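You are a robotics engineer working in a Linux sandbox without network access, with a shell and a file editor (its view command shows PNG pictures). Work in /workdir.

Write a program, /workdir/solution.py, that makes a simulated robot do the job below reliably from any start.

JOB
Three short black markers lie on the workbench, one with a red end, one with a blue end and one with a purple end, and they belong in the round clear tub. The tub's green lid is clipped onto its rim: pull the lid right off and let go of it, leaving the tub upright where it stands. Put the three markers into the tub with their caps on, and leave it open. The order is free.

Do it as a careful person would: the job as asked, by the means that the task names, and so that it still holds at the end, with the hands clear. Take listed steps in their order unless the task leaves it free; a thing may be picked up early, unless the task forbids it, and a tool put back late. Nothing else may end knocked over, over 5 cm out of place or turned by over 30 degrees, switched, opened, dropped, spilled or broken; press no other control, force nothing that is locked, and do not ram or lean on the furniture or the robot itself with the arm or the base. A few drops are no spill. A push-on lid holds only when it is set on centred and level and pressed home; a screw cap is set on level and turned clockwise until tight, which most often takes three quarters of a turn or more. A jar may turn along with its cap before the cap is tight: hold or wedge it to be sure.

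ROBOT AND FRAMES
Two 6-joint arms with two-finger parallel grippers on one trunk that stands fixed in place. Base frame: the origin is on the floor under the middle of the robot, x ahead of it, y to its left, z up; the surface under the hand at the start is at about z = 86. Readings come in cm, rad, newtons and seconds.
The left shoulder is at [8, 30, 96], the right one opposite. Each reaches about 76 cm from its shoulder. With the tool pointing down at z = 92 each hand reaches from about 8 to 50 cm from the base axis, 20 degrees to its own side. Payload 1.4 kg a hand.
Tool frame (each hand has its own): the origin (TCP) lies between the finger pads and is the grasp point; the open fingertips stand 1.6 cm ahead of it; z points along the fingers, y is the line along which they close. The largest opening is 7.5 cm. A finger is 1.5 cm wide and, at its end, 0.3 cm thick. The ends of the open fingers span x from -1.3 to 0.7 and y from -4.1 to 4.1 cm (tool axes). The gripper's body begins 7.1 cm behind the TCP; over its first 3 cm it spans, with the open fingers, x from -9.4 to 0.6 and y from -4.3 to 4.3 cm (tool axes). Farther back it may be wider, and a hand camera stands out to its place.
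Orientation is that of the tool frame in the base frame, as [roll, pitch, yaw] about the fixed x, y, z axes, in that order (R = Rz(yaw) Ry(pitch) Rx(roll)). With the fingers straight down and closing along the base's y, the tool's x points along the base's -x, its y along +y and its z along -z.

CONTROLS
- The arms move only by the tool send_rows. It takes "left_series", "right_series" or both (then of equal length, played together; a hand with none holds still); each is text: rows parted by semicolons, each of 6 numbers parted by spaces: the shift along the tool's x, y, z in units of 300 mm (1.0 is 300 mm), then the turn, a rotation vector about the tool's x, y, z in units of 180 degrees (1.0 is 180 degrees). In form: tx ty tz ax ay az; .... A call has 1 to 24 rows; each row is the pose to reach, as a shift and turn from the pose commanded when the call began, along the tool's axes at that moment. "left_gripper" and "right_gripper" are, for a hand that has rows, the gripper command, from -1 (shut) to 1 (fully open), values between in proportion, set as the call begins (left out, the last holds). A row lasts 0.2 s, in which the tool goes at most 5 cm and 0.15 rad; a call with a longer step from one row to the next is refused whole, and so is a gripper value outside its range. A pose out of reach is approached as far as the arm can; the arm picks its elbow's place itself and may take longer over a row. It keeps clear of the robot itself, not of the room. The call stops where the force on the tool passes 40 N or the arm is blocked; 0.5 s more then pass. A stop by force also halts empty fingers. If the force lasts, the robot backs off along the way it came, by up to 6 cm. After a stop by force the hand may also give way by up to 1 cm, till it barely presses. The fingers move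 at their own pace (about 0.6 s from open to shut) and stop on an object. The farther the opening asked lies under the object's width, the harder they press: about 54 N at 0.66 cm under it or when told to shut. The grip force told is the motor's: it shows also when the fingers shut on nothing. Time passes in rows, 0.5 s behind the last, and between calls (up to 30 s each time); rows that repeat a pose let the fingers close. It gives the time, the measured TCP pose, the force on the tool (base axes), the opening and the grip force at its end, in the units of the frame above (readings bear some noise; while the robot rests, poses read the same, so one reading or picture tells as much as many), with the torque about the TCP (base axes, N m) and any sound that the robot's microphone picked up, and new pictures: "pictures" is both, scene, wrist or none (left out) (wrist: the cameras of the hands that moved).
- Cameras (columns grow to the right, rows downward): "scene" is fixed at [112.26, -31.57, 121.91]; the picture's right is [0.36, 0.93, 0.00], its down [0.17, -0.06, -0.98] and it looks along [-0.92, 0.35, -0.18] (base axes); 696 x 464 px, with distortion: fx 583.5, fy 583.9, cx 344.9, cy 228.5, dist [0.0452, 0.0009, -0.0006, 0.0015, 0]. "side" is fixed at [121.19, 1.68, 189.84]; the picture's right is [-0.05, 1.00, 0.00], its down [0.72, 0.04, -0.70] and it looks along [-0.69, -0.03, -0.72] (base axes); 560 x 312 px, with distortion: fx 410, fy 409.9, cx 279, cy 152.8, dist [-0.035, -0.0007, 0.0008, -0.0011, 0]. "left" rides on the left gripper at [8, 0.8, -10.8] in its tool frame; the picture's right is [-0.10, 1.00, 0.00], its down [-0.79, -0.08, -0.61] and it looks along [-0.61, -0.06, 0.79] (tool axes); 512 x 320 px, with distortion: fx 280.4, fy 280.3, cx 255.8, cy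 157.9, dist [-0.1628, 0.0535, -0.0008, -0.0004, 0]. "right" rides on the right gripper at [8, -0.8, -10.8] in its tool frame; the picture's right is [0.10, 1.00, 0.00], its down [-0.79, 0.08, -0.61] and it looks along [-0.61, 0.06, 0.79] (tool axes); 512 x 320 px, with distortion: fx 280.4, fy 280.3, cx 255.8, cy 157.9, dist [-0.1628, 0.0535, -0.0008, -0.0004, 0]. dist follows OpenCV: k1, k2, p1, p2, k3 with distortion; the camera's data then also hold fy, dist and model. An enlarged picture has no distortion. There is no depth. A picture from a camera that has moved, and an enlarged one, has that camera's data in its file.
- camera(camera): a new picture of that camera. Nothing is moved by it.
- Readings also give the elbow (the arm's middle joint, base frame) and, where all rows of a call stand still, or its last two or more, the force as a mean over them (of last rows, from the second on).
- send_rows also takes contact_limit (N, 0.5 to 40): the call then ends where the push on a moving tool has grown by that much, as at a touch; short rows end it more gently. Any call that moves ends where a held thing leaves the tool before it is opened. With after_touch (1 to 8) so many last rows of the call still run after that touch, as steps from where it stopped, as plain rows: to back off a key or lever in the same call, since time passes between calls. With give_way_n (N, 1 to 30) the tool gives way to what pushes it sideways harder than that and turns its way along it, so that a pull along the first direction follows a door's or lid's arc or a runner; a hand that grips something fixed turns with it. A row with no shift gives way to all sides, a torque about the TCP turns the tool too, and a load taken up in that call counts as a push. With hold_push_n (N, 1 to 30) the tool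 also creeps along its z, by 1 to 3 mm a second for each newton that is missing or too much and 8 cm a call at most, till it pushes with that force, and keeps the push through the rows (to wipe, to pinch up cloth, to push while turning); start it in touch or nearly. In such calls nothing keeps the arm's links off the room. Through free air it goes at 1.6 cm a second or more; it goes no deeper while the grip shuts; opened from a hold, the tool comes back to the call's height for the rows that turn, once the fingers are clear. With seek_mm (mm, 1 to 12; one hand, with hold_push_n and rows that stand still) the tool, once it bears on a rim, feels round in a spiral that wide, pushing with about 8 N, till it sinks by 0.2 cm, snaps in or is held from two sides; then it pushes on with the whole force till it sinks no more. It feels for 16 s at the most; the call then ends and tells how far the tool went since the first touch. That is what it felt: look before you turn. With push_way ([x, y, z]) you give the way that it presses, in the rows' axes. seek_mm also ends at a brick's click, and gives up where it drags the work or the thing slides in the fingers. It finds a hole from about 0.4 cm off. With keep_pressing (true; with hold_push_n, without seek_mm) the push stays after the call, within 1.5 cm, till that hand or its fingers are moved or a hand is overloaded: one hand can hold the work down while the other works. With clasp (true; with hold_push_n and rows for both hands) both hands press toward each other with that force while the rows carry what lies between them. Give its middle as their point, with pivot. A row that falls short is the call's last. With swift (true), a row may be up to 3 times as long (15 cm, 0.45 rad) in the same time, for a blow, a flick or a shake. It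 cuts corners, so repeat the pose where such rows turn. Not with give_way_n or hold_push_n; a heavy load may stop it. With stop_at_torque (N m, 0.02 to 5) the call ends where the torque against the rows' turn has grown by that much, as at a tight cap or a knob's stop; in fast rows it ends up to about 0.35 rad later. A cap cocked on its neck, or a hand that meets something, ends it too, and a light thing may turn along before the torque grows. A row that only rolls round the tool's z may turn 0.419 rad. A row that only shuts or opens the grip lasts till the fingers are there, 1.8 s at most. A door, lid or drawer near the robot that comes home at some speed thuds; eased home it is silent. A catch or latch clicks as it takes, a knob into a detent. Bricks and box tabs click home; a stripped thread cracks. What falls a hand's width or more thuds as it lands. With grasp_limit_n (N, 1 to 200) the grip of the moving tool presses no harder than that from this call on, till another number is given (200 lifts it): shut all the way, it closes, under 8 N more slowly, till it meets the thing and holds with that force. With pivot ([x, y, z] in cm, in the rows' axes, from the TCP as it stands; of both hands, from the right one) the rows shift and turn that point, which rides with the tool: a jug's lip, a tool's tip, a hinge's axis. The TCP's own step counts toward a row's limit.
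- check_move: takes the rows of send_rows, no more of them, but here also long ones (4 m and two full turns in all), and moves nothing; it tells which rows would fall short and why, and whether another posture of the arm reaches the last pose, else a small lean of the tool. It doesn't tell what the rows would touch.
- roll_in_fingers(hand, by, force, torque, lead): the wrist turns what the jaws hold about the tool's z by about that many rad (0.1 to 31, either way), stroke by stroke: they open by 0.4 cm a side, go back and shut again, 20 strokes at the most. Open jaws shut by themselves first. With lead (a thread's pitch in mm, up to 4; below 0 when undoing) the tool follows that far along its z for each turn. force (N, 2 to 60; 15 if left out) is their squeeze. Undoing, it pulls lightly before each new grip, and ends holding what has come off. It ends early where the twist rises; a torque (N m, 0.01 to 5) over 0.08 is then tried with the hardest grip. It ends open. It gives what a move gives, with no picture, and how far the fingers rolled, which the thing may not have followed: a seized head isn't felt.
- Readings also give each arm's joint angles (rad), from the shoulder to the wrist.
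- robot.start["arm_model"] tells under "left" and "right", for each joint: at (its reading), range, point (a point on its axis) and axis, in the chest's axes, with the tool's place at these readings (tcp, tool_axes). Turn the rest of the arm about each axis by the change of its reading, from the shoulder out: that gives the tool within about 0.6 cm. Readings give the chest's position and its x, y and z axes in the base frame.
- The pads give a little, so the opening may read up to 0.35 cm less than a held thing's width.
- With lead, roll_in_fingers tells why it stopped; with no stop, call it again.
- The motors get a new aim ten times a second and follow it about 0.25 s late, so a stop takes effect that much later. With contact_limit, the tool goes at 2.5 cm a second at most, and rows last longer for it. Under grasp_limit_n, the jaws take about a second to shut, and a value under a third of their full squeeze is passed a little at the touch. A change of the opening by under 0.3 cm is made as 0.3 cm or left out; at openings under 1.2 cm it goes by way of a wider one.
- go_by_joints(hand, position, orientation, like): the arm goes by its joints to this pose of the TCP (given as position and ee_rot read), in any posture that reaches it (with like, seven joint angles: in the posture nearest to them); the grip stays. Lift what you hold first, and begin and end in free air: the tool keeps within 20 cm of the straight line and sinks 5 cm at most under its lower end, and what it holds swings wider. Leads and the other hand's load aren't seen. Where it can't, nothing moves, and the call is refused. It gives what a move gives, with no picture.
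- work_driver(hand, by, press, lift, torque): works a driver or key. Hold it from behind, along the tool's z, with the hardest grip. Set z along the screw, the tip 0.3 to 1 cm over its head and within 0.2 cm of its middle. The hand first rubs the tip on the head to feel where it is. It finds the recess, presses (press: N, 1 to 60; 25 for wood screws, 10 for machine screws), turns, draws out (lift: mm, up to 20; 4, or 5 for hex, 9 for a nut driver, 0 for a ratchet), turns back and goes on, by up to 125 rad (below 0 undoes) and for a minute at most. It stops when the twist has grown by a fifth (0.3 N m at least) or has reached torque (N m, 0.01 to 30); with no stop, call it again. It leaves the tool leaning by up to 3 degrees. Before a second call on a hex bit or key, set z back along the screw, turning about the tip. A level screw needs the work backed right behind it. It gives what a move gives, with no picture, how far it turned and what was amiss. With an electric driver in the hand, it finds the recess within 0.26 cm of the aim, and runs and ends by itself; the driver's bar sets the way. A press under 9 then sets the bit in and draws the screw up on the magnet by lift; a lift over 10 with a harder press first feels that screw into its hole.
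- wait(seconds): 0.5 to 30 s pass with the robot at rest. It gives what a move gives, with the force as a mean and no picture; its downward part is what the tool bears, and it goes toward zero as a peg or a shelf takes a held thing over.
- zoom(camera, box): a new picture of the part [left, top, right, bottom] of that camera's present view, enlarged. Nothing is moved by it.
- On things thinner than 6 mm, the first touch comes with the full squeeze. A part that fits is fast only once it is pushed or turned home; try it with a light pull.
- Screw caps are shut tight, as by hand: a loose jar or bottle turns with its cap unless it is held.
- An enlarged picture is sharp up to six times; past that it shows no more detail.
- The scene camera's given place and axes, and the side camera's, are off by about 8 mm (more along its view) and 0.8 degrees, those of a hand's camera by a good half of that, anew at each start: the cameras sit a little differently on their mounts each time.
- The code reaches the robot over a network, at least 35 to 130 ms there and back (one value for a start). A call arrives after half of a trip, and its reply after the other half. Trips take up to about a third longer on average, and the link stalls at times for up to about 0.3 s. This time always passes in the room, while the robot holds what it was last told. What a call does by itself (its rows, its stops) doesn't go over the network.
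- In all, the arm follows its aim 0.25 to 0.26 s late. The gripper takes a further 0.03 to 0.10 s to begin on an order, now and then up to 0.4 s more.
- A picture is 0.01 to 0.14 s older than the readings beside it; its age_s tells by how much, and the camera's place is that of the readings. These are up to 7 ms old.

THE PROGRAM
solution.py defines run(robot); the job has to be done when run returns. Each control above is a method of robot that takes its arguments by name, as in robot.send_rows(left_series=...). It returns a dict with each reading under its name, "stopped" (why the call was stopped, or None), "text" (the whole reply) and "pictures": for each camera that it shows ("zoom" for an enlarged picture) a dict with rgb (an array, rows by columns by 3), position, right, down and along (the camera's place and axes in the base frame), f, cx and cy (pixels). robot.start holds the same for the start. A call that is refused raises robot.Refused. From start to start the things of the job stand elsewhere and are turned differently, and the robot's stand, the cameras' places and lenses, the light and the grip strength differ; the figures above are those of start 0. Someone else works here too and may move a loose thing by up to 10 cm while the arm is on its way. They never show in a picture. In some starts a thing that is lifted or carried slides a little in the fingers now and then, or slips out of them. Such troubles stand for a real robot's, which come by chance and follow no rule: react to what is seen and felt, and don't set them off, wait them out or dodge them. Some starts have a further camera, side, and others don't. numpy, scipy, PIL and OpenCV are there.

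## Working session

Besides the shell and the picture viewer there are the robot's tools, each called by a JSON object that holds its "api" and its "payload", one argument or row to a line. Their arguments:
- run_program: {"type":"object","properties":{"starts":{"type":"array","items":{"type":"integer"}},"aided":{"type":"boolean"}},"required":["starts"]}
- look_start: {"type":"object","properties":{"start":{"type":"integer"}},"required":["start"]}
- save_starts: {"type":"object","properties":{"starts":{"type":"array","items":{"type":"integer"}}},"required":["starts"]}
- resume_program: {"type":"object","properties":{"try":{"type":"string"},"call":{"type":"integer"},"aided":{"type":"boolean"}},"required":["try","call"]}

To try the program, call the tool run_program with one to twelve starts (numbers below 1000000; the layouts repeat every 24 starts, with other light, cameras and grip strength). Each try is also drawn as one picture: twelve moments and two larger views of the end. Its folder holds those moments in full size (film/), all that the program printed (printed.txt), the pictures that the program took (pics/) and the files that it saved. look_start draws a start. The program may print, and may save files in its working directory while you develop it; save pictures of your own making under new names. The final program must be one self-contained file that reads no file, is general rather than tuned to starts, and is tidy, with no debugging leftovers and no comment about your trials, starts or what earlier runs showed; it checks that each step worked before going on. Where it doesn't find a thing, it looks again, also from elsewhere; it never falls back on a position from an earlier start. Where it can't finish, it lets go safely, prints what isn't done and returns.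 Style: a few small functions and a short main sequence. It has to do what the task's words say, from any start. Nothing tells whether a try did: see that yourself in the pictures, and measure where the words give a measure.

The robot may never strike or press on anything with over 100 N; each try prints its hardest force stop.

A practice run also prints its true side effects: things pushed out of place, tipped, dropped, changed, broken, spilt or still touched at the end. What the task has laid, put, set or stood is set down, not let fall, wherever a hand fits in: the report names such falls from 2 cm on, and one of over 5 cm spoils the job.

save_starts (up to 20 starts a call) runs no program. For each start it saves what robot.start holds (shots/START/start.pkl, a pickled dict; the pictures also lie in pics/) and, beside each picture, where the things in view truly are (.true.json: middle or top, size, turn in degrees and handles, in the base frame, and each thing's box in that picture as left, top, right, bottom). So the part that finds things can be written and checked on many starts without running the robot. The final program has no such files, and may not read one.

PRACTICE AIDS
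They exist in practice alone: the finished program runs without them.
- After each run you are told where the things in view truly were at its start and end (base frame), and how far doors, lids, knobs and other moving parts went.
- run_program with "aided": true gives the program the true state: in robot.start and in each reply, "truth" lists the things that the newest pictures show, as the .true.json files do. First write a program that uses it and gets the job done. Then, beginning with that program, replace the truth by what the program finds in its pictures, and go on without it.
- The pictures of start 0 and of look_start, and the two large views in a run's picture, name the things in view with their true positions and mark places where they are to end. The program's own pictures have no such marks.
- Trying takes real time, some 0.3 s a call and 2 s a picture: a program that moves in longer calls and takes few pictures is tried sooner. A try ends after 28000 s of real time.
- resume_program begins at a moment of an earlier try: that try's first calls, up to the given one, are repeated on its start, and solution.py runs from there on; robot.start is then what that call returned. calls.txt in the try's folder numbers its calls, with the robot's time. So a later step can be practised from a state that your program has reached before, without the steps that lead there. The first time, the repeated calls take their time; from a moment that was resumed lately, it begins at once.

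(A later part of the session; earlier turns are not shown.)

```bash
cd /workdir && cat src/e_marker.py
```

```text
# ---------------------------------------------------------------- seeing the markers

Marker = namedtuple("Marker", "centre axis")  # the axis points to the cap
GRIP_DEPTH = 1.05  # how far ahead of the TCP the fingertips take a marker off the bench
CELL = 0.25
BENCH = np.mgrid[20:78:CELL, -60:42:CELL].transpose(1, 2, 0)


def marker_points(marker):
    aside = unit(np.cross(marker.axis, [0.01, 1, 0]))
    rim = ring(MARKER_RADIUS, 0, count=9)[:, :2] @ [aside, np.cross(marker.axis, aside)]
    return np.vstack([marker.centre + s * MARKER_LENGTH / 2 * marker.axis + rim for s in (-1, 0, 1)])


def from_above(view, height):
    """The picture laid on a level over the bench, and which cells of it are seen."""
    pixels = view.project(np.dstack([BENCH, np.full(BENCH.shape[:2], height)]))
    return sample(view.rgb, pixels), sample(view.clear, pixels) > 0.9


def dark_bars(view):
    """Middles and headings of dark patches that are about the size of a marker."""
    colours, seen = from_above(view, TABLE + MARKER_RADIUS)
    light = np.where(seen, colours[..., 1], np.median(colours[seen][:, 1])).astype(np.uint8)
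    dark = seen * np.clip(1 - light / (cv2.medianBlur(light, 45) + np.float32(10)), 0, 0.7)
    x, y = np.mgrid[-6:6.1:CELL, -6:6.1:CELL]
    headings, answers = np.arange(0, 180, 10), []
    for c, s, _ in map(ahead, headings):
        along, aside = np.abs(c * x + s * y), np.abs(c * y - s * x)
        core = (along < 3.7) & (aside < 0.6)
        around = (along < 6) & (aside < 2.3) & ((along > 5) | (aside > 1.3))
        answers.append(cv2.filter2D(dark, -1, core / core.sum() - around / around.sum()))
    best = np.max(answers, 0)
    peaks = (best > 0.25) & (best == cv2.dilate(best, np.ones((9, 9))))
    for cell in sorted(zip(*np.nonzero(peaks)), key=lambda cell: -best[cell])[:12]:
        yield BENCH[cell], headings[np.argmax([answer[cell] for answer in answers])]


def marker_score(view, width):
    """A measure of how well trials (centres and axes) lie on a dark marker's outline."""
    r, g, b = np.log(cv2.GaussianBlur(view.rgb, (0, 0), 0.5 * width) + 25).transpose(2, 0, 1)
    light = np.minimum(r, g) + np.clip(g - b, -0.1, 0.4)  # the wood is yellower, even in shadow
    t, one = np.linspace(-1, 1, 14), np.ones(14)
    along = np.r_[0.9 * t, one, 0.9 * t, -one][:, None] * (MARKER_LENGTH / 2 - 0.05)
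    aside = np.r_[one, np.sin(1.2 * t), -one, np.sin(1.2 * t)][:, None]
    radius = MARKER_RADIUS - 0.05 + 0.05 * np.sign(along - 0.8) - 0.08 * (np.abs(aside) < 1)

    def score(centres, axes):
        centres, axes = centres[:, None], axes[:, None]
        side = unit(np.cross(axes, view.eye - centres))
        spine = centres + along * axes
        hidden_face = np.sign(((spine - view.eye) * axes).sum(-1, keepdims=True) * along)
        bulge = hidden_face * np.sqrt(1 - aside ** 2) * np.cross(side, axes)
        pixels = view.project(spine + radius * (aside * side + bulge))
        inward = width * unit(view.project(centres + along.clip(-3, 3) * axes) - pixels)
        step = sample(light, pixels - inward) - sample(light, pixels + inward)
        shown = sample(view.clear, pixels - inward)
        return (np.tanh(step / 0.7) * shown).sum(1) / (shown.sum(1) + 8)

    return score


def fit_marker(view, placing, start, spread, doubt):
    """The centre and axis that fit best, of those that placing gives, and how well."""
    start, spread = np.array(start, float), np.array(spread)
    size = view.f * MARKER_RADIUS / np.linalg.norm(placing(start[None])[0] - view.eye)
    coarse, fine = marker_score(view, 0.6 * size), marker_score(view, 1 + 0.1 * size)

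    def weighed(score):
        return lambda trials: score(*placing(trials)) - (doubt * (trials - start) ** 2).sum(1)

    trials = np.random.default_rng(0).normal(start, spread, (3000, len(start)))
    bests = np.array([climb(weighed(fine), climb(weighed(coarse), trial, spread / 5, 100, 4), spread / 8, 120, 8)
                      for trial in trials[np.argsort(-weighed(coarse)(trials))[:3]]])
    centres, axes = placing(bests[[weighed(fine)(bests).argmax()]])
    return centres[0], axes[0], fine(centres, axes)[0]


def bench_colour(view, centre, axis, aside):
    """The colour of the wood round a marker, or None where it has other things round it."""
    c, s, _ = ring(1, 0, count=33)[1:].T
    pixels = view.project(centre + np.outer((9 * c).clip(-5.8, 5.8), axis)
                          + np.outer((4 * s).clip(-2.2, 2.2), aside))
    colours = sample(view.rgb, pixels)[sample(view.clear, pixels) > 0.9]
    if len(colours) < 8:
        return None
    r, g, b = np.log(colours + 20).T
    wood = (r - b > 0.12) & (np.abs(g - np.median(g)) < 0.5)
    return np.median(colours, 0) if wood.mean() > 0.7 else None


def cap_side(view, centre, axis):
    """1 or -1 for the end that is red, blue or purple while the other is black; else 0."""
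    aside = unit(np.cross(axis, view.eye - centre))
    pixels = view.project(centre + np.linspace(-3.7, 3.7, 24)[:, None, None] * axis
                          + np.outer([-0.45, 0, 0.45], aside))
    bench = bench_colour(view, centre, axis, aside)
    if bench is None or sample(view.clear, pixels).mean() < 0.88:
        return 0
    colours = sample(view.rgb, pixels)
    tint = np.log(colours[..., [0, 2]].max(-1) + 20) - np.log(colours[..., 1] + 20)
    ends = np.percentile([tint[:8], tint[-8:]], 65, axis=(1, 2))
    sign = 1 if ends[1] > ends[0] else -1
    dark = np.mean(colours[..., 1].min(1) < 0.5 * bench[1]) > 0.85
    black = np.median(colours[::sign][2:12].max(-1)) < 0.5 * bench[0] and ends.min() > -0.06
    return sign * (dark and black and np.ptp(ends) > 0.06)


def lying(eye, trials):
    """Markers that show over these places of the bench, at these heights over it and headings."""
    rays = np.c_[trials[:, :2], np.full(len(trials), TABLE + MARKER_RADIUS)] - eye
    axes = np.c_[np.cos(trials[:, 3]), np.sin(trials[:, 3]), np.zeros(len(trials))]
    return eye + rays * (1 + trials[:, 2:3] / rays[:, 2:]), axes


def see_markers(view):
    """The markers that lie on the bench in this view."""
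    found, markers = [], []
    for place, heading in dark_bars(view):
        centre, axis, fit = fit_marker(view, partial(lying, view.eye), [*place, 0, np.radians(heading)],
                                       [2, 2, 1.8, 0.15], doubt=[0, 0, 0.004, 0])
        on_bench = centre[0] < 72 and abs(centre[2] - TABLE - MARKER_RADIUS) < 5
        sign = fit > 0.45 and on_bench and cap_side(view, centre, axis)
        if sign:
            found.append((fit, Marker(centre, sign * axis)))
    for _, marker in sorted(found, key=lambda pair: -pair[0]):
        if sample(view.clear, view.project([marker.centre]))[0] > 0.9:
            view.hide(marker_points(marker))
            markers.append(marker)
    return markers


def see_held(view, pose, held):
    """How the marker sits in the fingers now, in the tool's axes."""
    def placing(trials):
        slide, depth, angle, askew = trials.T[..., None]
        axes = unit(np.c_[np.cos(angle), askew, np.sin(angle)])
        return pose[0] + (depth * UP + slide * axes) @ pose[1].T, axes @ pose[1].T

    slide, angle = held.centre[0] / held.axis[0], np.arctan2(held.axis[2], held.axis[0])
    centre, axis, fit = fit_marker(view, placing, [slide, GRIP_DEPTH, angle, 0], [1.5, 0.4, 0.25, 0.12],
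                                   doubt=[0, 0.3, 0.3, 0.3])
    if fit < 0.35:
        raise Setback("the marker does not show in the fingers")
    return Marker((centre - pose[0]) @ pose[1], axis @ pose[1])


def free_spot(view, wanted, radius, tub, allowed):
    """The place nearest to the wanted one that has bare bench, like that by the tub, all round."""
    colours, seen = from_above(view, TABLE)
    tones = np.log(cv2.blur(colours, (5, 5)) + 20)
    tones -= np.median(tones[seen & (np.linalg.norm(BENCH - (wanted[:2] + tub[:2]) / 2, axis=2) < 12)], 0)
    bare = (np.ptp(tones, axis=2) < 0.15) & (np.abs(tones[..., 1]) < 0.35)
    taken = np.where(seen, ~bare, 0.3) + (np.linalg.norm(BENCH - tub[:2], axis=2) < TUB_RIM + 2)
    disc = np.hypot(*np.mgrid[-radius:radius:CELL, -radius:radius:CELL]) < radius
    cost = 100 * cv2.filter2D(taken, -1, disc / disc.sum()) + np.linalg.norm(BENCH - wanted[:2], axis=2)
    return np.r_[BENCH[np.unravel_index((cost - 200 * allowed).argmin(), cost.shape)], TABLE]
```

```bash
cd /workdir && cat src/f_open.py
```

```text
# ---------------------------------------------------------------- moving and looking

LOOKOUTS = (("right", 31, -6, 15), ("left", 38, 14, -10), ("right", 38, -14, 10), ("left", 22, 10, 0),
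            ("right", 22, -20, 0), ("right", 36, -40, 0), ("left", 36, 30, 0))


def home(hand):
    return np.array([31.0, 32.0 if hand == "left" else -32.0, 103.0]), attitude(0, 72)


def travel(rig, hand, goal, **options):
    """Go to a pose by way of the level that clears the tub."""
    for position, rot in (rig.pose(hand), goal):
        if position[2] < TRAVEL_LEVEL - 1.5:
            rig.go(hand, (np.r_[position[:2], TRAVEL_LEVEL], rot), pace=2)
    rig.reach(hand, goal, **{"pace": 2, "tries": 2, "within": 1, **options})


def back_off(rig, hand):
    """Fingers that lie flat may be under the lid's edge: draw them out before they rise."""
    position, rot = rig.pose(hand)
    if rot[2, 2] > -0.6:
        rig.go(hand, (position - 4 * ahead(heading_of(rot[:, 2])), rot), pace=1.5)


def withdraw(rig, *hands):
    """Take the hands home, out of each other's way."""
    for hand, _ in itertools.product(hands or HANDS, range(2)):
        if np.linalg.norm(rig.miss(hand, home(hand))[:3]) > 5:
            with contextlib.suppress(Setback):
                back_off(rig, hand)
                travel(rig, hand, home(hand))


def let_go(rig, hand):
    """Lower what the hand holds till it touches, and open the fingers."""
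    with contextlib.suppress(Setback):
        rig.shift(hand, (TABLE + 1 - rig.pose(hand)[0][2]) * UP, pace=1, contact_limit=8)
    rig.grip(hand, 3.8, hold=4)


def first_in_reach(rig, hand, choices, poses_of=lambda pose: [pose], cares=(1, 0.6)):
    """The first choice whose poses the hand reaches with ease, or else with less to spare."""
    for care, choice in itertools.product(cares, choices):
        if rig.arms[hand].reaches(poses_of(choice), care):
            return choice
    raise Setback(f"out of the {hand} hand's reach")


def about(rig, hand, pose):
    """This pose, turned a little where that brings it within reach."""
    turns = sorted(itertools.product((0, -0.1, 0.1, -0.2, 0.2), repeat=3), key=np.linalg.norm)
    return first_in_reach(rig, hand, [(pose[0], turn(by) @ pose[1]) for by in turns], cares=[0.5])


def steeply(position, heading=0, steepest=74):
    """Poses at this place, from the steepest fingers on."""
    return [(np.array(position, float), attitude(heading, pitch)) for pitch in range(steepest, 30, -4)]


def look_from(rig, hand, poses, opening=0):
    """A view from the first of these poses that the hand reaches."""
    withdraw(rig, *(other for other in HANDS if other != hand))
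    travel(rig, hand, first_in_reach(rig, hand, poses), opening=None if rig.holds(hand) else opening)
    return rig.look(hand)


def look_round(rig):
    """Views of the bench from one place after another."""
    for hand, x, y, heading in LOOKOUTS:
        yield look_from(rig, hand, steeply((x, y, 107), heading, 66))


def look_at_tub(rig, place, aside=0, beyond=0):
    """A view that has all of a tub at this place in it; flatter fingers have to keep farther off."""
    heading = heading_of(place - rig.arms["right"].points[0])
    above = np.r_[place[:2], RIM_LEVEL + 10] + aside * ahead(heading + 90)
    return look_from(rig, "right", [
        (above + (beyond + pitch / 2 - 47) * ahead(heading), attitude(heading, pitch))
        for pitch in range(70, 30, -3)])


def find_spot(rig, wanted, radius, allowed=True):
    view = look_from(rig, "right", steeply((30, min(wanted[1], -8), 104)))
    return free_spot(view, wanted, radius, rig.tub, allowed)


def get_ready(rig):
    """Lift the open hands and find out how their cameras sit."""
    rig.move({h: np.r_[10 * UP - 5 * ahead(0), STILL] for h in HANDS}, opening=FULL_OPENING)
    for hand, side in (("left", 1), ("right", -1)):
        found = []
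        for x, y in ((31, 32), (27, 34), (23, 31), (34, 36), (29, 38), (25, 28)):
            view = look_from(rig, hand, steeply((x, side * y, 103)), FULL_OPENING)
            error = mount_error(view, rig.pose(hand))
            if error is None:
                continue
            alike = [error] + [e for e in found if np.linalg.norm(e - error) < 0.25]
            found.append(error)
            if len(alike) > 1:
                break
        rig.mount[hand] = np.mean(alike, 0) if found else STILL


# ---------------------------------------------------------------- taking the lid off

PRYING_STATIONS = (8, 7.5, 9, 0), (3, 1.5, 4.5, 4.5)  # gap, rise, aside, opening


def find_lid(rig):
    """Where the lid is; a far camera tells its direction better than its distance."""
    for view in itertools.chain(map(rig.look, rig.fixed_cameras), look_round(rig)):
        lid = see_lid(view)
        if lid:
            ray = unit(lid[0] - view.eye)
            slide = (LID_LEVEL - lid[0][2]) * ray[2] / (ray[2] ** 2 + 0.1)
            return np.r_[(lid[0] + slide * ray)[:2], LID_LEVEL]
    raise Setback("the lid was not found")


def beside_lid(lid, rot, tips):
    """The pose that has the fingertips at this offset from the lid, in the lid's axes."""
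    rot = tilt_to(lid[1], 0.05) @ rot
    return lid[0] + tilt_to(lid[1], 0.2) @ tips - rot @ FINGERTIP, rot


def cradle_pose(heading, lid, gap=0.0, rise=0.0):
    """The open right fingers against the tub's wall, on either side of it."""
    return beside_lid(lid, attitude(heading, 29), (rise - 3.3) * UP - (4.6 + gap) * ahead(heading))


def prying_pose(heading, push, lean, lid, gap=0.0, rise=0.0, aside=0.0):
    """The level left fingers, one above the other, at the tub's wall under the lid's edge."""
    tips = (rise - 1.5) * UP + aside * ahead(heading - 90) - (TUB_RIM + gap) * ahead(push)
    return beside_lid(lid, attitude(heading, -lean, -90), tips)


def prying_heading(rig, lid):
    return first_in_reach(rig, "left", range(-105, -40, 3), lambda h: [
        prying_pose(h, h - 10, 0, lid, *at) for at in ((-1, 6), (4, 0, 4))])


def pinching_pose(heading, lid, gap=0.0, rise=0.0, aside=0.0):
    """The right fingers above and below the lid's edge."""
    tips = (rise + 0.2) * UP + aside * ahead(heading + 90) - (TUB_RIM + gap) * ahead(heading)
    return beside_lid(lid, attitude(heading, 15, 90), tips)


def laying_pose(heading, spot, rise=0.0, back=0.0):
    """The right hand with the lid's edge in its fingers and the lid's middle over a spot."""
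    rot = attitude(heading, 30, 90)
    return spot + rise * UP - (TUB_RIM + back) * ahead(heading) - rot @ FINGERTIP, rot


def close_in(rig, hand, lid, pose_at, stations):
    """Come up to the lid through these stations; where this hand's camera has it at the last."""
    for number, (*station, opening) in enumerate(stations):
        for _ in range(1 if number else 3):
            rig.reach(hand, about(rig, hand, pose_at(lid, *station)), within=0.7, opening=opening)
            lid, before = see_lid(rig.look(hand), lid[0]), lid
            if lid is None:
                raise Setback(f"the {hand} camera does not show the lid")
            if np.linalg.norm(lid[0] - before[0]) < 3:
                break
        else:
            raise Setback("the lid is not where it was")
    rig.lid_level = lid[0][2]
    return lid


def squeeze(rig, goals, heading, force, taken):
    """Press the hands toward each other at the heights of their goals; taken gathers the steps.
    Sideways they are left free: steering them there would roll the tub out from between them."""
    way, side_way = np.r_[ahead(heading), STILL], np.r_[ahead(heading + 90), STILL]
    for _ in range(12):
        more = np.clip(force - (rig.force("right") - rig.force("left")) @ way[:3] / 2, -4, 3)
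        miss = {h: rig.miss(h, goals[h]) for h in HANDS}
        apart, askew = [way, side_way] @ (miss["left"] - miss["right"])
        if more > 0 and apart < -4 or abs(askew) > 3:
            raise Setback("the tub is not between the hands")
        if abs(more) < 1.5 and (force < 8 or -0.5 < miss["left"][2] < 0.2):
            break
        if miss["left"][2] < -0.5:
            more = min(more, 0)
        taken.append({h: rig.give(h, sign * more * (way[:3] - 0.15 * UP))
                      + 0.7 * (miss[h] - sign * apart / 2 * way - miss[h] @ side_way * side_way)
                      for h, sign in (("left", 1), ("right", -1))})
        rig.move(taken[-1], pace=0.8, free=False)


def spread_fingers(rig):
    """Open the left fingers with the lower one standing still, till well after the lid pops."""
    for opening, rise in ((1.3, 0.5), (1.8, 0.2), (2.4, 0.2), (3.0, 0.2)):
        rig.shift("left", rise * UP, opening=opening, hold=2, free=False)
        if rig.lid_loose:
            rig.shift("left", 0.3 * UP, opening=opening + 0.8, hold=2, free=False)
            return


def unclip_lid(rig, lid):
    """Clamp the tub between the hands and open the left fingers under the lid's edge. Hand and tub
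    lean so that the lower finger bears on the wall and holds it down as the upper one lifts."""
    right = first_in_reach(rig, "right", range(85, 20, -3), lambda h: [
        cradle_pose(h, lid, *at) for at in ((-1, 0), (5, 6))])
    left = prying_heading(rig, lid)
    push = left - np.clip((left - right + 180) / 2, 0, 15)
    cradle = partial(cradle_pose, right)
    from_right = close_in(rig, "right", lid, cradle, ((7, 9, 7.5), (3, 6.5, 7.5)))
    rig.reach("right", cradle(from_right, 2))
    stations = PRYING_STATIONS
    for force, tilt in ((13, 0.5), (18, 0.3), (20, 0.8)):
        rig.reach("right", cradle(from_right), pace=0.8, within=0.25)
        lid = close_in(rig, "left", lid, partial(prying_pose, left, push, 0), stations)
        if np.linalg.norm((lid[0] - from_right[0])[:2]) > 5:
            raise Setback("the tub has been moved")
        prying, stations = partial(prying_pose, left, push, 3, lid), stations[-1:]
        rig.reach("left", prying(1.2), pace=0.8, within=0.2, opening=0)
        rig.reach("left", prying(), pace=0.5, within=0.25, tries=2)
        goals, taken = {"left": prying(), "right": cradle(from_right)}, []
        try:
            squeeze(rig, goals, push, 6, taken)
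            goals["left"] = prying(0, tilt - rig.miss("left", prying())[2])
            squeeze(rig, goals, push, force, taken)
            spread_fingers(rig)
        finally:
            rig.move({h: -sum((steps[h] for steps in taken), np.r_[0.6 * UP * (h == "left"), STILL])
                      for h in HANDS}, pace=0.8, free=False)
            rig.move({"left": rig.miss("left", prying_pose(left, push, 0, lid, 3.5, 0.5)),
                      "right": rig.miss("right", cradle(from_right, 1))}, pace=0.8)
        if rig.lid_loose:
            return from_right
    raise Setback("the lid stayed clipped on")


def pinch_lid(rig, lid):
    """Hook the loose lid's edge up, pinch it and lift it clear of the tub."""
    heading = first_in_reach(rig, "right", sorted(range(-20, 85, 3), key=lambda h: abs(h - 50)),
                             lambda h: [pinching_pose(h, lid, *at) for at in ((-1, 5), (3, -1, 4))])
    pinching = partial(pinching_pose, heading)
    lid = close_in(rig, "right", lid, pinching, ((7, 6, 5, 0), (3, 1, 4, 4.5)))
    rig.reach("right", pinching(lid, 1.5), pace=0.8, within=0.2, opening=3.2)
    rig.lid_hooked = True
    rig.reach("right", pinching(lid, -0.4), pace=0.5, within=0.25, tries=3)
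    for gap, rise in ((-1.1, 1.0), (-1.7, 2.2)):
        rig.reach("right", pinching(lid, gap, rise), pace=0.4, within=0.3, tries=2)
    rig.grip("right", 0, hold=6, grasp_limit_n=20)
    if not rig.lid_loose or not rig.holds("right"):
        rig.grip("right", 3.2, hold=3)
        raise Setback("the fingers missed the lid's edge")
    rig.reach("right", pinching(lid, -1.7, 6), pace=0.8, tries=2)


def nudge_lid(rig, lid):
    """A lid that slid off the hook lies askew: push it back till its edge overhangs again."""
    heading = prying_heading(rig, lid)
    nudging = partial(prying_pose, heading, heading - 20, 0)
    lid = close_in(rig, "left", lid, nudging, PRYING_STATIONS)
    rig.reach("left", nudging(lid, 2, 1.5), pace=0.8, within=0.2, opening=0)
    rig.reach("left", nudging(lid, -1, 1.5), pace=0.5, within=0.3, tries=2)
    withdraw(rig, "left")


def lay_lid(rig, spot):
    """Carry the lid to the spot, set its far edge down and ease the near one after it."""
    heading = first_in_reach(rig, "right", sorted(range(-30, 75, 5), key=lambda h: abs(h - 30)),
                             lambda h: [laying_pose(h, spot, *at) for at in ((12, 0), (0, 3))])
    laying = partial(laying_pose, heading, spot + np.clip(rig.lid_level - LID_LEVEL, -1.5, 1.5) * UP)
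    position, rot = laying(0)
    above = np.r_[position[:2], rig.pose("right")[0][2]]
    rig.go("right", about(rig, "right", (above, attitude(heading, 15, 90))), pace=1.5)
    rig.reach("right", laying(9), pace=1.5, tries=2)
    rig.reach("right", laying(4.5), pace=0.6, tries=2)
    rig.reach("right", laying(1.2), pace=0.6, tries=2, opening=2.2)
    rig.go("right", laying(1.5, 3.5), pace=0.6, opening=3)


def lid_on_tub(rig):
    """The lid's centre while it is on the tub, or None once the rim shows without it."""
    view = look_at_tub(rig, rig.tub)
    lid = see_lid(view)
    if lid and lid[0][2] > LID_LEVEL - 5 and np.linalg.norm(lid[0] - rig.tub) < 14:
        return lid[0]
    covered = np.mean(sample(greenness(view), view.project(rig.tub + ring(3, 0))) > 0.09) > 0.5
    return rig.tub if covered and lid is None else None


def open_tub(rig):
    """Take the lid off and lay it on the bench to the right, till the tub shows without it."""
    rig.tub = find_lid(rig)
    for _ in range(7):
        centre = lid_on_tub(rig)
        if centre is None:
            if rig.lid_loose:
                return
            rig.tub = find_lid(rig)
            continue
        rig.tub = np.r_[centre[:2], rig.tub[2] if rig.lid_hooked else centre[2] + RIM_LEVEL - LID_LEVEL]
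        spot, lid = find_spot(rig, rig.tub - [3, 18, 0], 8), (np.r_[centre[:2], LID_LEVEL], UP)
        with trying():
            if not rig.lid_loose:
                lid = unclip_lid(rig, lid)
                withdraw(rig, "left")
                rig.shift("right", 6 * UP - 4 * rig.pose("right")[1][:, 2])
            elif rig.lid_hooked:
                nudge_lid(rig, lid)
            pinch_lid(rig, lid)
        for _ in range(2):
            if rig.holds("right"):
                with trying():
                    lay_lid(rig, spot)
        withdraw(rig)
    raise Setback("the lid is still on the tub")
```

```bash
cd /workdir && cat src/g_stow.py; ls src; cat mk.py
```

```text
# ---------------------------------------------------------------- putting the markers in

Grasp = namedtuple("Grasp", "hand sign pitch skew lean")  # sign: 1 with the fingers toward the cap
PICK_OPENING, DROP_OPENING = 3.8, 2.7


@cache
def hand_points(opening):
    """Points on the fingers, the gripper's body and its camera, in the tool's axes."""
    z = np.r_[np.linspace(1.55, -6, 16), np.arange(-7.5, -22, -1.5)]
    wide = np.where(z < -6, 5.5, opening / 2 + np.interp(-z, [-1.55, 1.2, 4.5, 6], [0.3, 0.75, 2.9, 3.2]))
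    back = np.interp(-z, [-1.55, -0.7, 5.5, 7], [-0.4, -1.3, -8.5, -9.4])
    body = [np.c_[0.6 + share * (back - 0.6), side * wide, z]
            for share in np.linspace(0, 1, 5) for side in (-1, 0, 1)]
    return np.vstack(body + [list(itertools.product((7, 9), (-1.8, 1.8), (-9.8, -11.8)))])


def picking_pose(grasp, marker, away=0.0, back=0.0):
    """The fingertips on the bench astride the marker's barrel, or drawn away along the fingers."""
    heading = heading_of(grasp.sign * marker.axis) + grasp.skew
    rot = turn(np.radians(grasp.lean) * ahead(heading)) @ attitude(heading, grasp.pitch)
    corner = 0.5 * abs(rot[2, 0]) + 1.8 * abs(rot[2, 1])
    tips = marker.centre - 1.3 * marker.axis + (corner - MARKER_RADIUS) * UP
    return tips - rot @ (FINGERTIP + [-back, 0, away]), rot


def failures(rig, marker):
    """The grasps that have come to nothing at this marker's place."""
    return [grasp for place, grasp in rig.failed if np.linalg.norm((place - marker.centre)[:2]) < 3]


def merit(rig, marker, grasp):
    """Good grasps keep off the tub, are steep, square, upright and untried, and are the right hand's."""
    swept = np.vstack([position + hand_points(PICK_OPENING) @ rot.T for position, rot in (
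        picking_pose(grasp, marker, *at) for at in ((0, 0), (4.5, 1), (11, 3)))]) - rig.tub
    room = np.maximum(np.hypot(swept[:, 0], swept[:, 1]) - TUB_RIM, swept[:, 2]).min()
    tried = sum(0.2 + 0.1 * np.equal(grasp[1:], other[1:]).sum() * (grasp.hand == other.hand)
                for other in failures(rig, marker))
    return (min(0, room - 1.7) - (grasp.skew / 50) ** 2 - (grasp.lean / 15) ** 2 - tried
            - abs(grasp.pitch - 72) / 50 - max(0, 54 - grasp.pitch) / 12 - (grasp.hand == "left"))


def choose_grasp(rig, markers):
    """The marker that can be taken best, and how."""
    grasps = [Grasp(hand, *rest) for hand, steepest in (("right", 88), ("left", 64))
              for rest in itertools.product((-1, 1), range(steepest, 44, -4), range(-30, 31, 10),
                                            (-10, 0, 10))]
    choices = [(marker, grasp) for marker in markers for grasp in grasps
               if picking_pose(grasp, marker)[1][0, 2] > -0.2]
    merits = np.array([merit(rig, *choice) for choice in choices])
    for index in np.argsort(-merits)[:np.sum(merits > -3.5)]:
        marker, grasp = choices[index]
        position, rot = picking_pose(grasp, marker, 11, 3)
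        above = np.r_[position[:2], TRAVEL_LEVEL], rot
        if rig.arms[grasp.hand].reaches([picking_pose(grasp, marker), above]):
            return marker, grasp
    rig.failed += [(marker.centre, Grasp(None, 0, 0, 0, 0)) for marker in markers]
    raise Setback("a marker is out of reach")


def see_again(rig, hand, marker):
    """The same marker as the hand's camera has it now."""
    def off(seen):
        return np.linalg.norm((seen.centre - marker.centre)[:2]) + 35 * (1 - seen.axis @ marker.axis)

    seen = min(see_markers(rig.look(hand)), key=off, default=None)
    if seen is None or off(seen) > 4:
        raise Setback("the marker is not where it was")
    return seen


def touch_down(rig, hand, pose_at):
    """Lower the fingertips in small steps till the bench stops them."""
    rig.reach(hand, pose_at(2.2), pace=0.8, within=0.2)
    rig.go(hand, pose_at(0.7), pace=0.5)
    for _ in range(6):
        miss = rig.miss(hand, pose_at(0))
        rig.shift(hand, np.r_[0.5 * miss[:2], -0.5], pace=0.5)
        if rig.miss(hand, pose_at(0))[2] - miss[2] < 0.15 and rig.force(hand)[2] > 3:
            return


def pick_up(rig, marker, grasp):
    """Take the marker off the bench and lift it a little."""
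    hand, picking = grasp.hand, partial(picking_pose, grasp)
    withdraw(rig, *(other for other in HANDS if other != hand))
    travel(rig, hand, picking(marker, 11, 3), opening=5.5)
    marker = see_again(rig, hand, marker)
    rig.reach(hand, picking(marker, 4.5, 1), pace=1.5, within=0.4, opening=PICK_OPENING)
    marker = see_again(rig, hand, marker)
    touch_down(rig, hand, partial(picking, marker))
    rig.grip(hand, 0, hold=6, grasp_limit_n=15)
    if not 1.3 < rig.opening(hand) < 2.6:
        rig.grip(hand, PICK_OPENING, hold=3)
        raise Setback("the fingers missed the marker")
    position, rot = picking(marker)
    rig.held[hand] = Marker((marker.centre - position) @ rot * [1, 0, 1], unit(marker.axis @ rot * [1, 0, 1]))
    rig.shift(hand, 5 * UP, pace=1)


def raise_marker(rig):
    """Lift the right hand straight up to the level that clears the tub."""
    position, rot = rig.pose("right")
    above = np.r_[position[:2], max(position[2], TRAVEL_LEVEL)]
    poses = [(above, rot @ turn([0, -nod, 0])) for nod in np.arange(0, 0.7, 0.07)]
    rig.go("right", first_in_reach(rig, "right", poses), pace=1.5)


def set_down(rig, hand, laying):
    """Lay the held marker on the bench, by the poses that would pick it up there."""
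    way_there = np.linspace(rig.pose(hand)[0], laying(5)[0], 20) - rig.tub
    if np.hypot(way_there[:, 0], way_there[:, 1]).min() < TUB_RIM + 3 or hand == "right":
        travel(rig, hand, laying(5))
    rig.reach(hand, laying(5), pace=1.5, tries=2)
    touch_down(rig, hand, laying)
    rig.grip(hand, PICK_OPENING, hold=4)
    rig.go(hand, laying(6), pace=0.8)


def pass_on(rig, spot):
    """Lay the left hand's marker at the spot, pointing ahead, for the right hand to take."""
    axis = rig.held["left"].axis
    sign = -np.sign(axis[0])
    grasp = Grasp("left", sign, np.clip(np.degrees(np.arccos(sign * axis[2])), 45, 75), 0, 0)
    layings = (partial(picking_pose, grasp, Marker(spot + MARKER_RADIUS * UP, sign * ahead(heading)))
               for heading in (0, -10, 10, -20, 20, -30, 30))
    set_down(rig, "left", first_in_reach(rig, "left", layings, lambda at: [at(), at(11, 3)]))


def note_held(rig, view):
    """See how the right hand's marker sits now, and leave it out of the view."""
    position, rot = rig.pose("right")
    rig.held["right"] = see_held(view, (position, rot), rig.held["right"])
    view.hide(position + marker_points(rig.held["right"]) @ rot.T)


def find_tub(rig):
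    """Bring the tub's place up to date, looking past the fingers on one side or the other.
    Where it has moved, a second look has to bear that out."""
    places = [rig.tub]
    for aside, beyond in ((9, 0), (-9, 0), (0, 0), (9, -7), (-9, -7), (18, 0), (-18, 0), (0, 6)):
        view = look_at_tub(rig, places[-1], aside, beyond)
        if rig.holds("right"):
            note_held(rig, view)
        seen = see_tub(view, places[-1], 13, 0.65)
        if seen is not None:
            places.append(np.r_[seen[:2], rig.tub[2]])
            if np.linalg.norm(places[:-1] - places[-1], axis=1).min() < 4:
                rig.tub = places[-1]
                return
    raise Setback("the open tub was not found")


def dropping_pose(rig, rim, rot, rise, back=0.4):
    """The held marker over the rim, its lowest point so far above it, its top clear of the far side."""
    held = rig.held["right"]
    over = rim - back * ahead(heading_of(rot[:, 2])) - rot @ held.centre
    return np.r_[over[:2], rim[2] + rise - (marker_points(held) @ rot[2]).min()], rot


def aim_at_tub(rig):
    """Bring the marker up to the tub; the rim as the hand has it there, and the hand's axes."""
    raise_marker(rig)
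    find_tub(rig)
    heading = heading_of(rig.tub - rig.arms["right"].points[0])
    rim = rig.tub - 0.6 * ahead(heading)
    rot = first_in_reach(rig, "right", (attitude(heading, pitch) for pitch in range(66, 30, -3)),
                         lambda rot: [dropping_pose(rig, rim, rot, *at) for at in ((4, 0.4), (-4, -1))])
    rig.reach("right", dropping_pose(rig, rim, rot, 2.5, 2.4), pace=1.2, within=0.6)
    view = rig.look("right")
    note_held(rig, view)
    closer = see_tub(view, rim, 1.5, 0.3)
    return closer if closer is not None and np.linalg.norm((closer - rim)[:2]) < 1.6 else rim, rot


def put_in(rig):
    """Lower the right hand's marker into the tub as far as the fingers fit, and let go."""
    rim, rot = aim_at_tub(rig)
    dropping = partial(dropping_pose, rig, rim, rot)
    rig.reach("right", dropping(1.2), pace=0.6, within=0.2)
    points = dropping(0, 0)[0] - rim + hand_points(DROP_OPENING) @ rot.T
    depth = points[np.hypot(points[:, 0], points[:, 1]) > TUB_RIM - 1.4, 2].min()
    try:
        rig.reach("right", dropping(-depth / 2), pace=0.5, within=0.3, tries=2)
        if rig.miss("right", dropping(-depth / 2))[2] < -1:
            raise Setback("the marker came down on the rim")
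        rig.go("right", dropping(-depth), pace=0.5)
        rig.grip("right", DROP_OPENING, hold=5)
    finally:
        rig.stowed += not rig.holds("right")
        rig.go("right", dropping(4), pace=0.8)


def markers_outside(rig):
    """The markers that show on the bench; more views are taken where picking has failed."""
    markers = []
    views = itertools.islice(look_round(rig), 3 if rig.stowed >= 3 else None)
    for number, view in enumerate(views):
        for marker in see_markers(view):
            places = np.vstack([marker.centre, view.on_level(view.project(marker.centre), TABLE + 1.5)])
            if np.linalg.norm((places - rig.tub)[:, :2], axis=1).min() > TUB_FOOT:
                markers.append(marker)
        if any(len(failures(rig, marker)) <= number for marker in markers):
            break
    rig.front = min(rig.front, rig.tub[0], *(marker.centre[0] for marker in markers))
    return markers


def relay_spot(rig):
    """A free place that both hands reach, no nearer to the bench's edge than things have lain."""
    farther = np.max([np.linalg.norm(BENCH - arm.points[0][:2], axis=2) for arm in rig.arms.values()], 0)
    wanted = np.array([max(46, rig.front), max(rig.tub[1] + 14, -2)])
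    return find_spot(rig, wanted, 6, (farther < 58) & (BENCH[..., 0] > min(rig.front, 54) - 2))


def stow(rig, marker, grasp):
    """Put this marker into the tub, or have the left hand bring it within the right one's reach."""
    hand = grasp.hand
    deliver = partial(put_in, rig) if hand == "right" else partial(pass_on, rig, relay_spot(rig))
    put_back = partial(set_down, rig, hand, partial(picking_pose, grasp, marker))
    with trying():
        pick_up(rig, marker, grasp)
    if not rig.holds(hand):
        rig.failed.append((marker.centre, grasp))
    for step in [deliver] * 4 + [put_back, partial(let_go, rig, hand)]:
        if rig.holds(hand):
            with trying():
                step()


def fill_tub(rig):
    """Stow markers till none shows on the bench any more."""
    for _ in range(16):
        with trying():
            find_tub(rig)
            markers = markers_outside(rig)
            if not markers or rig.stowed >= 3 and all(failures(rig, marker) for marker in markers):
                break
            stow(rig, *choose_grasp(rig, markers))
    if rig.stowed < 3:
        raise Setback(f"only {rig.stowed} of the three markers were put into the tub")


def run(robot):
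    rig = Rig(robot)
    try:
        get_ready(rig)
        open_tub(rig)
        fill_tub(rig)
        print("done")
    except Setback as why:
        print("not finished:", why)
    for hand in filter(rig.holds, HANDS):
        with trying():
            let_go(rig, hand)
    withdraw(rig)
a_core.py
b_view.py
c_lid.py
d_tub.py
e_marker.py
f_open.py
g_stow.py
"mk.py [exp.py [run call]]"
import sys,glob,pickle,base64
s=''.join(open(f).read() for f in sorted(glob.glob('/workdir/src/*.py')))
if len(sys.argv)>1:
    s+=open('/workdir/harness.py').read()
    if len(sys.argv)>2 and sys.argv[2][0]=='S':
        st=pickle.load(open(f'/workdir/shots/{sys.argv[2][1:]}/start.pkl','rb')); sn=dict(arm_model=st['arm_model'],cams=list(st['pictures']),calls=int(sys.argv[3]))
        s+=f'SNAP={base64.b64encode(pickle.dumps(sn))!r}\n'
    elif len(sys.argv)>2:
        sn=pickle.load(open(glob.glob(f'/workdir/runs/{sys.argv[2]}*/snaps.pkl')[0],'rb'))[int(sys.argv[3])]
        s+=f'SNAP={base64.b64encode(pickle.dumps(sn))!r}\n'
    s+=open(sys.argv[1]).read()
open('/workdir/solution.py','w').write(s.rstrip()+'\n')
```

```bash
cd /workdir && cat x8.py harness.py | head -120; cat drift.py drops.py l2.sh; python mk.py x8.py && python -c "import ast;ast.parse(open('solution.py').read())"
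```

```text
def run(robot):
    rig=Rig(robot)
    try:
        get_ready(rig); open_tub(rig); snap(rig,'open'); Dev.vars['peek']=1
        fill_tub(rig); say('done',loud=True)
    except Setback as why: say('not finished',why,loud=True)
    withdraw(rig)
# ================= dev harness
import pickle,base64,time
np.set_printoptions(precision=1,suppress=True,linewidth=250)
class Dev: calls=0; truth=[]; snaps={}; quiet=False; lines=[]; vars={}
_call=Rig.call
def _dcall(self,name,**k):
    r=_call(self,name,**k); Dev.calls+=1
    for t in r.get('truth') or []:
        if t['name'] in('parts tub','parts tub lid'): Dev.vars[t['name']]=t
    if r.get('heard'): say('  heardkey',repr(r['heard']))
    if r.get('truth'): Dev.truth=r['truth']
    if r.get('stopped'): say('  STOP',r['stopped'][:70])
    for l in r['text'].split('\n'):
        if 'out of reach' in l: say('  OOR',l[:5],l[54:170])
    return r
Rig.call=_dcall
def say(*a,loud=False):
    s=f'{Dev.calls}: '+' '.join(str(x) for x in a)
    for _ in range(3): s=s.replace('. ',' ').replace('.]',']').replace('  ',' ').replace('[ ','[').replace(',','')
    open('log.txt','a').write(s+'\n')
    if loud: print(s)
def angs(R,h):
    z=R[:,2]; return np.array([np.degrees(np.arctan2(z[1],z[0])),-np.degrees(np.arcsin(z[2])),np.degrees(np.arcsin(R[2,0] if abs(R[2,1])>.7 else R[2,1]))]).round()
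def log(rig,tag,hands=HANDS,loud=False):
    o=tag
    for h in hands:
        p,R=rig.pose(h); o+=f"|{h[0]}{p} a{angs(R,h)} f{rig.force(h).round()} o{rig.opening(h):.1f}"
    for n in('parts tub','parts tub lid'):
        t=Dev.vars.get(n)
        if t: o+=f"|{n[-3:]}{t['centre']}t{t['tilt']}"
    say(o,loud=loud)
def snap(rig,tag,**v):
    Dev.snaps[Dev.calls]=dict(rig={k:x for k,x in rig.__dict__.items() if k not in('robot','now','arms')},arms={h:a.__dict__ for h,a in rig.arms.items()},v=v,calls=Dev.calls)
    pickle.dump(Dev.snaps,open('snaps.pkl','wb')); say('SNAP',tag)
_look=Rig.look
def _dlook(self,camera):
    v=_look(self,camera)
    if camera in HANDS: Dev.vars.setdefault('looks',{})[Dev.calls]=(self.opening(camera),self.mount[camera]); pickle.dump(Dev.vars['looks'],open('looks.pkl','wb'))
    return v
Rig.look=_dlook
def restore(robot):
    s=pickle.loads(base64.b64decode(SNAP)); rig=Rig.__new__(Rig); rig.__dict__.update(s['rig']); rig.robot=robot; rig.now=dict(robot.start); rig.arms={}
    for h,d in s['arms'].items(): rig.arms[h]=Arm.__new__(Arm); rig.arms[h].__dict__.update(d)
    Dev.calls=s['calls']; return rig,s['v']
_see=see_lid
def see_lid(view,guess=None):
    r=_see(view,guess); say('  see',None if r is None else (r[0],np.degrees(r[1][:2]).round()))
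    return r
def zoom_at(rig,c,size=14,cam='scene'):
    if cam not in Dev.vars: Dev.vars[cam]=rig.look(cam)
    v=Dev.vars[cam]; u=v.project(c); w=v.f*size/np.linalg.norm(c-v.eye)/2; H,W=v.clear.shape
    rig.call('zoom',camera=cam,box=[int(x) for x in(max(0,u[0]-1.5*w),max(0,u[1]-w),min(W,u[0]+1.5*w),min(H,u[1]+w))])
_reach=Rig.reach
def _dreach(self,hand,goal,*a,**k):
    _reach(self,hand,goal,*a,**k); log(self,f'm{self.miss(hand,goal)[:3]}',[hand])
Rig.reach=_dreach
_go=Rig.go
def _dgo(self,hand,goal,*a,**k):
    _go(self,hand,goal,*a,**k)
    import sys
    if sys._getframe(1).f_code.co_name!='reach': log(self,f'm{self.miss(hand,goal)[:3]}',[hand])
Rig.go=_dgo
def true_of(robot,name): return [np.array(t['centre']) for t in robot.start['truth'] if t['name']==name]
_move=Rig.move
def _dmove(self,steps,*a,**k):
    try: _move(self,steps,*a,**k)
    finally:
        if Dev.vars.get('fine') and (k.get('free') is False or 'hold' in k):
            o='  .'
            for h in HANDS: o+=f"|{h[0]}{self.pose(h)[0]} f{self.force(h).round()}"+(f" o{self.opening(h):.1f}" if h=='left' else '')
            for n in('parts tub','parts tub lid'):
                t=Dev.vars.get(n); o+=f"|{t['centre'] if n=='parts tub' else ''}t{t['tilt']}"+(f" y{t.get('turned',t.get('turn',t.get('yaw')))}" if n=='parts tub' else '')
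            say(o)
            if Dev.vars.get('zoom') and 'hold' in k: zoom_at(self,np.array(Dev.vars['parts tub lid']['centre'])+[0,3,-1],7,Dev.vars['zoom'])
Rig.move=_dmove

def _near(name,p):
    c=[np.array(t['centre']) for t in Dev.truth if t['name']==name]
    return min(c,key=lambda t:np.linalg.norm(t-p)) if c else np.full(3,np.nan)
def _wrap(name,show):
    f=globals()[name]
    def g(*a,**k):
        r=f(*a,**k); say('  '+name,show(r,*a)); return r
    globals()[name]=g
_wrap('see_tub',lambda r,*a:None if r is None else (r,'true',_near('parts tub',r)+[0,0,5.45]))
_wrap('see_markers',lambda r,*a:[(m.centre,round(heading_of(-m.axis)),_near('mini marker',m.centre)) for m in r])
_wrap('see_held',lambda r,*a:(r.centre,round(np.degrees(np.arctan2(abs(r.axis[0]),-r.axis[2]*np.sign(r.axis[0]))))))
_wrap('choose_grasp',lambda r,*a:(r[0].centre,tuple(r[1])))
_wrap('free_spot',lambda r,*a:r)
_wrap('mount_error',lambda r,*a:r)
_grip=Rig.grip
def _dgrip(self,hand,opening,*a,**k):
    if Dev.vars.get('peek') and self.lid_loose:
        self.look('scene'); p=self.pose(hand)[0]; say('  pregrip',opening,p,self.force(hand).round(),'mk',_near('mini marker',p),'tub',_near('parts tub',p),Dev.vars['parts tub']['tilt'])
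    _grip(self,hand,opening,*a,**k); say('  grip',hand,self.opening(hand),self.now[hand+'_gripper_force'])
Rig.grip=_dgrip
@contextlib.contextmanager
def trying():
    try: yield
    except Setback as why: say('setback:',why,loud=True)
def rebuild(robot):
    s=pickle.loads(base64.b64decode(SNAP))
    class R: start=dict(robot.start,arm_model=s['arm_model'],pictures={c:0 for c in s['cams']})
    R.start.setdefault('chest position',[0,0,96]); rig=Rig(R); rig.robot=robot; Dev.calls=s['calls']; return rig
import sys,re,glob,numpy as np
for d in sorted(glob.glob(f'runs/{sys.argv[1]}_*')):
    last=None;o=''
    for l in open(d+'/log.txt'):
        if 'SNAP' in l: o+=' OPEN'
        if 'heardkey' in l: o+=' '+l.split()[-1]
        if m:=re.search(r'\|tub\[(.*?)\]t(\d+)',l):
            p=np.array([float(x) for x in m[1].split()])
            if last is None: last=p
            if np.linalg.norm(p-last)>.55 or int(m[2])>3: o+=f" {l.split(':')[0]}:{(p-last)[0]:.1f},{(p-last)[1]:.1f}"+(f't{m[2]}' if int(m[2]) else ''); last=p
    print(d[5:],o)
import sys,re,glob,numpy as np
np.set_printoptions(precision=1,suppress=True)
V=lambda s:np.array([float(x) for x in s.split()])
for d in sorted(sum((glob.glob(f'runs/{p}_*') for p in sys.argv[1:]),[])):
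    L=open(d+"/log.txt").read().replace("array","").replace("(([","([").split('\n'); sees=[l for l in L if ': see (' in l]
    if len(sees)<2: continue
    m=re.findall(r'\[(.*?)\]',sees[1]); o=f'{d[5:8]}/{d[14:]:4} lid z{V(m[0])[2]} t[{m[1]}]'; st=[];pitch=0
    for l in L:
        if m:=re.search(r'see_tub \(\[(.*?)\]\) .true. \(\[(.*?)\]',l): st.append((V(m[1]),V(m[1])-V(m[2])))
        elif 'see_tub None' in l: st.append(None)
        if m:=re.search(r'\|r\[.*?\] a\[(.*?)\]',l): h,pitch,_=V(m[1])
        if m:=re.search(r'pregrip 2.7 \[(.*?)\] \[.*?\] mk \[(.*?)\] tub \[(.*?)\] (\d+)',l):
            c,s=np.cos(np.radians(h)),np.sin(np.radians(h)); R=np.array([[c,s,0],[-s,c,0],[0,0,1]])
            f=lambda e:'-' if e is None else '%.1f'%(R@e[1])[0]
            far=([None]+[e for e in st[:-1] if e])[-1]; st=[None]+st
            o+=f" |p{pitch:.0f} far{f(far)} near{f(st[-1])} mk{(R@(V(m[2])-V(m[3])))[:2]}"+(f't{m[4]}' if m[4]!='0' else '')
    print(o)
#!/bin/bash
./lg.sh $@ | sed 's/|tub\[.*//' | grep -v ': m\['
```

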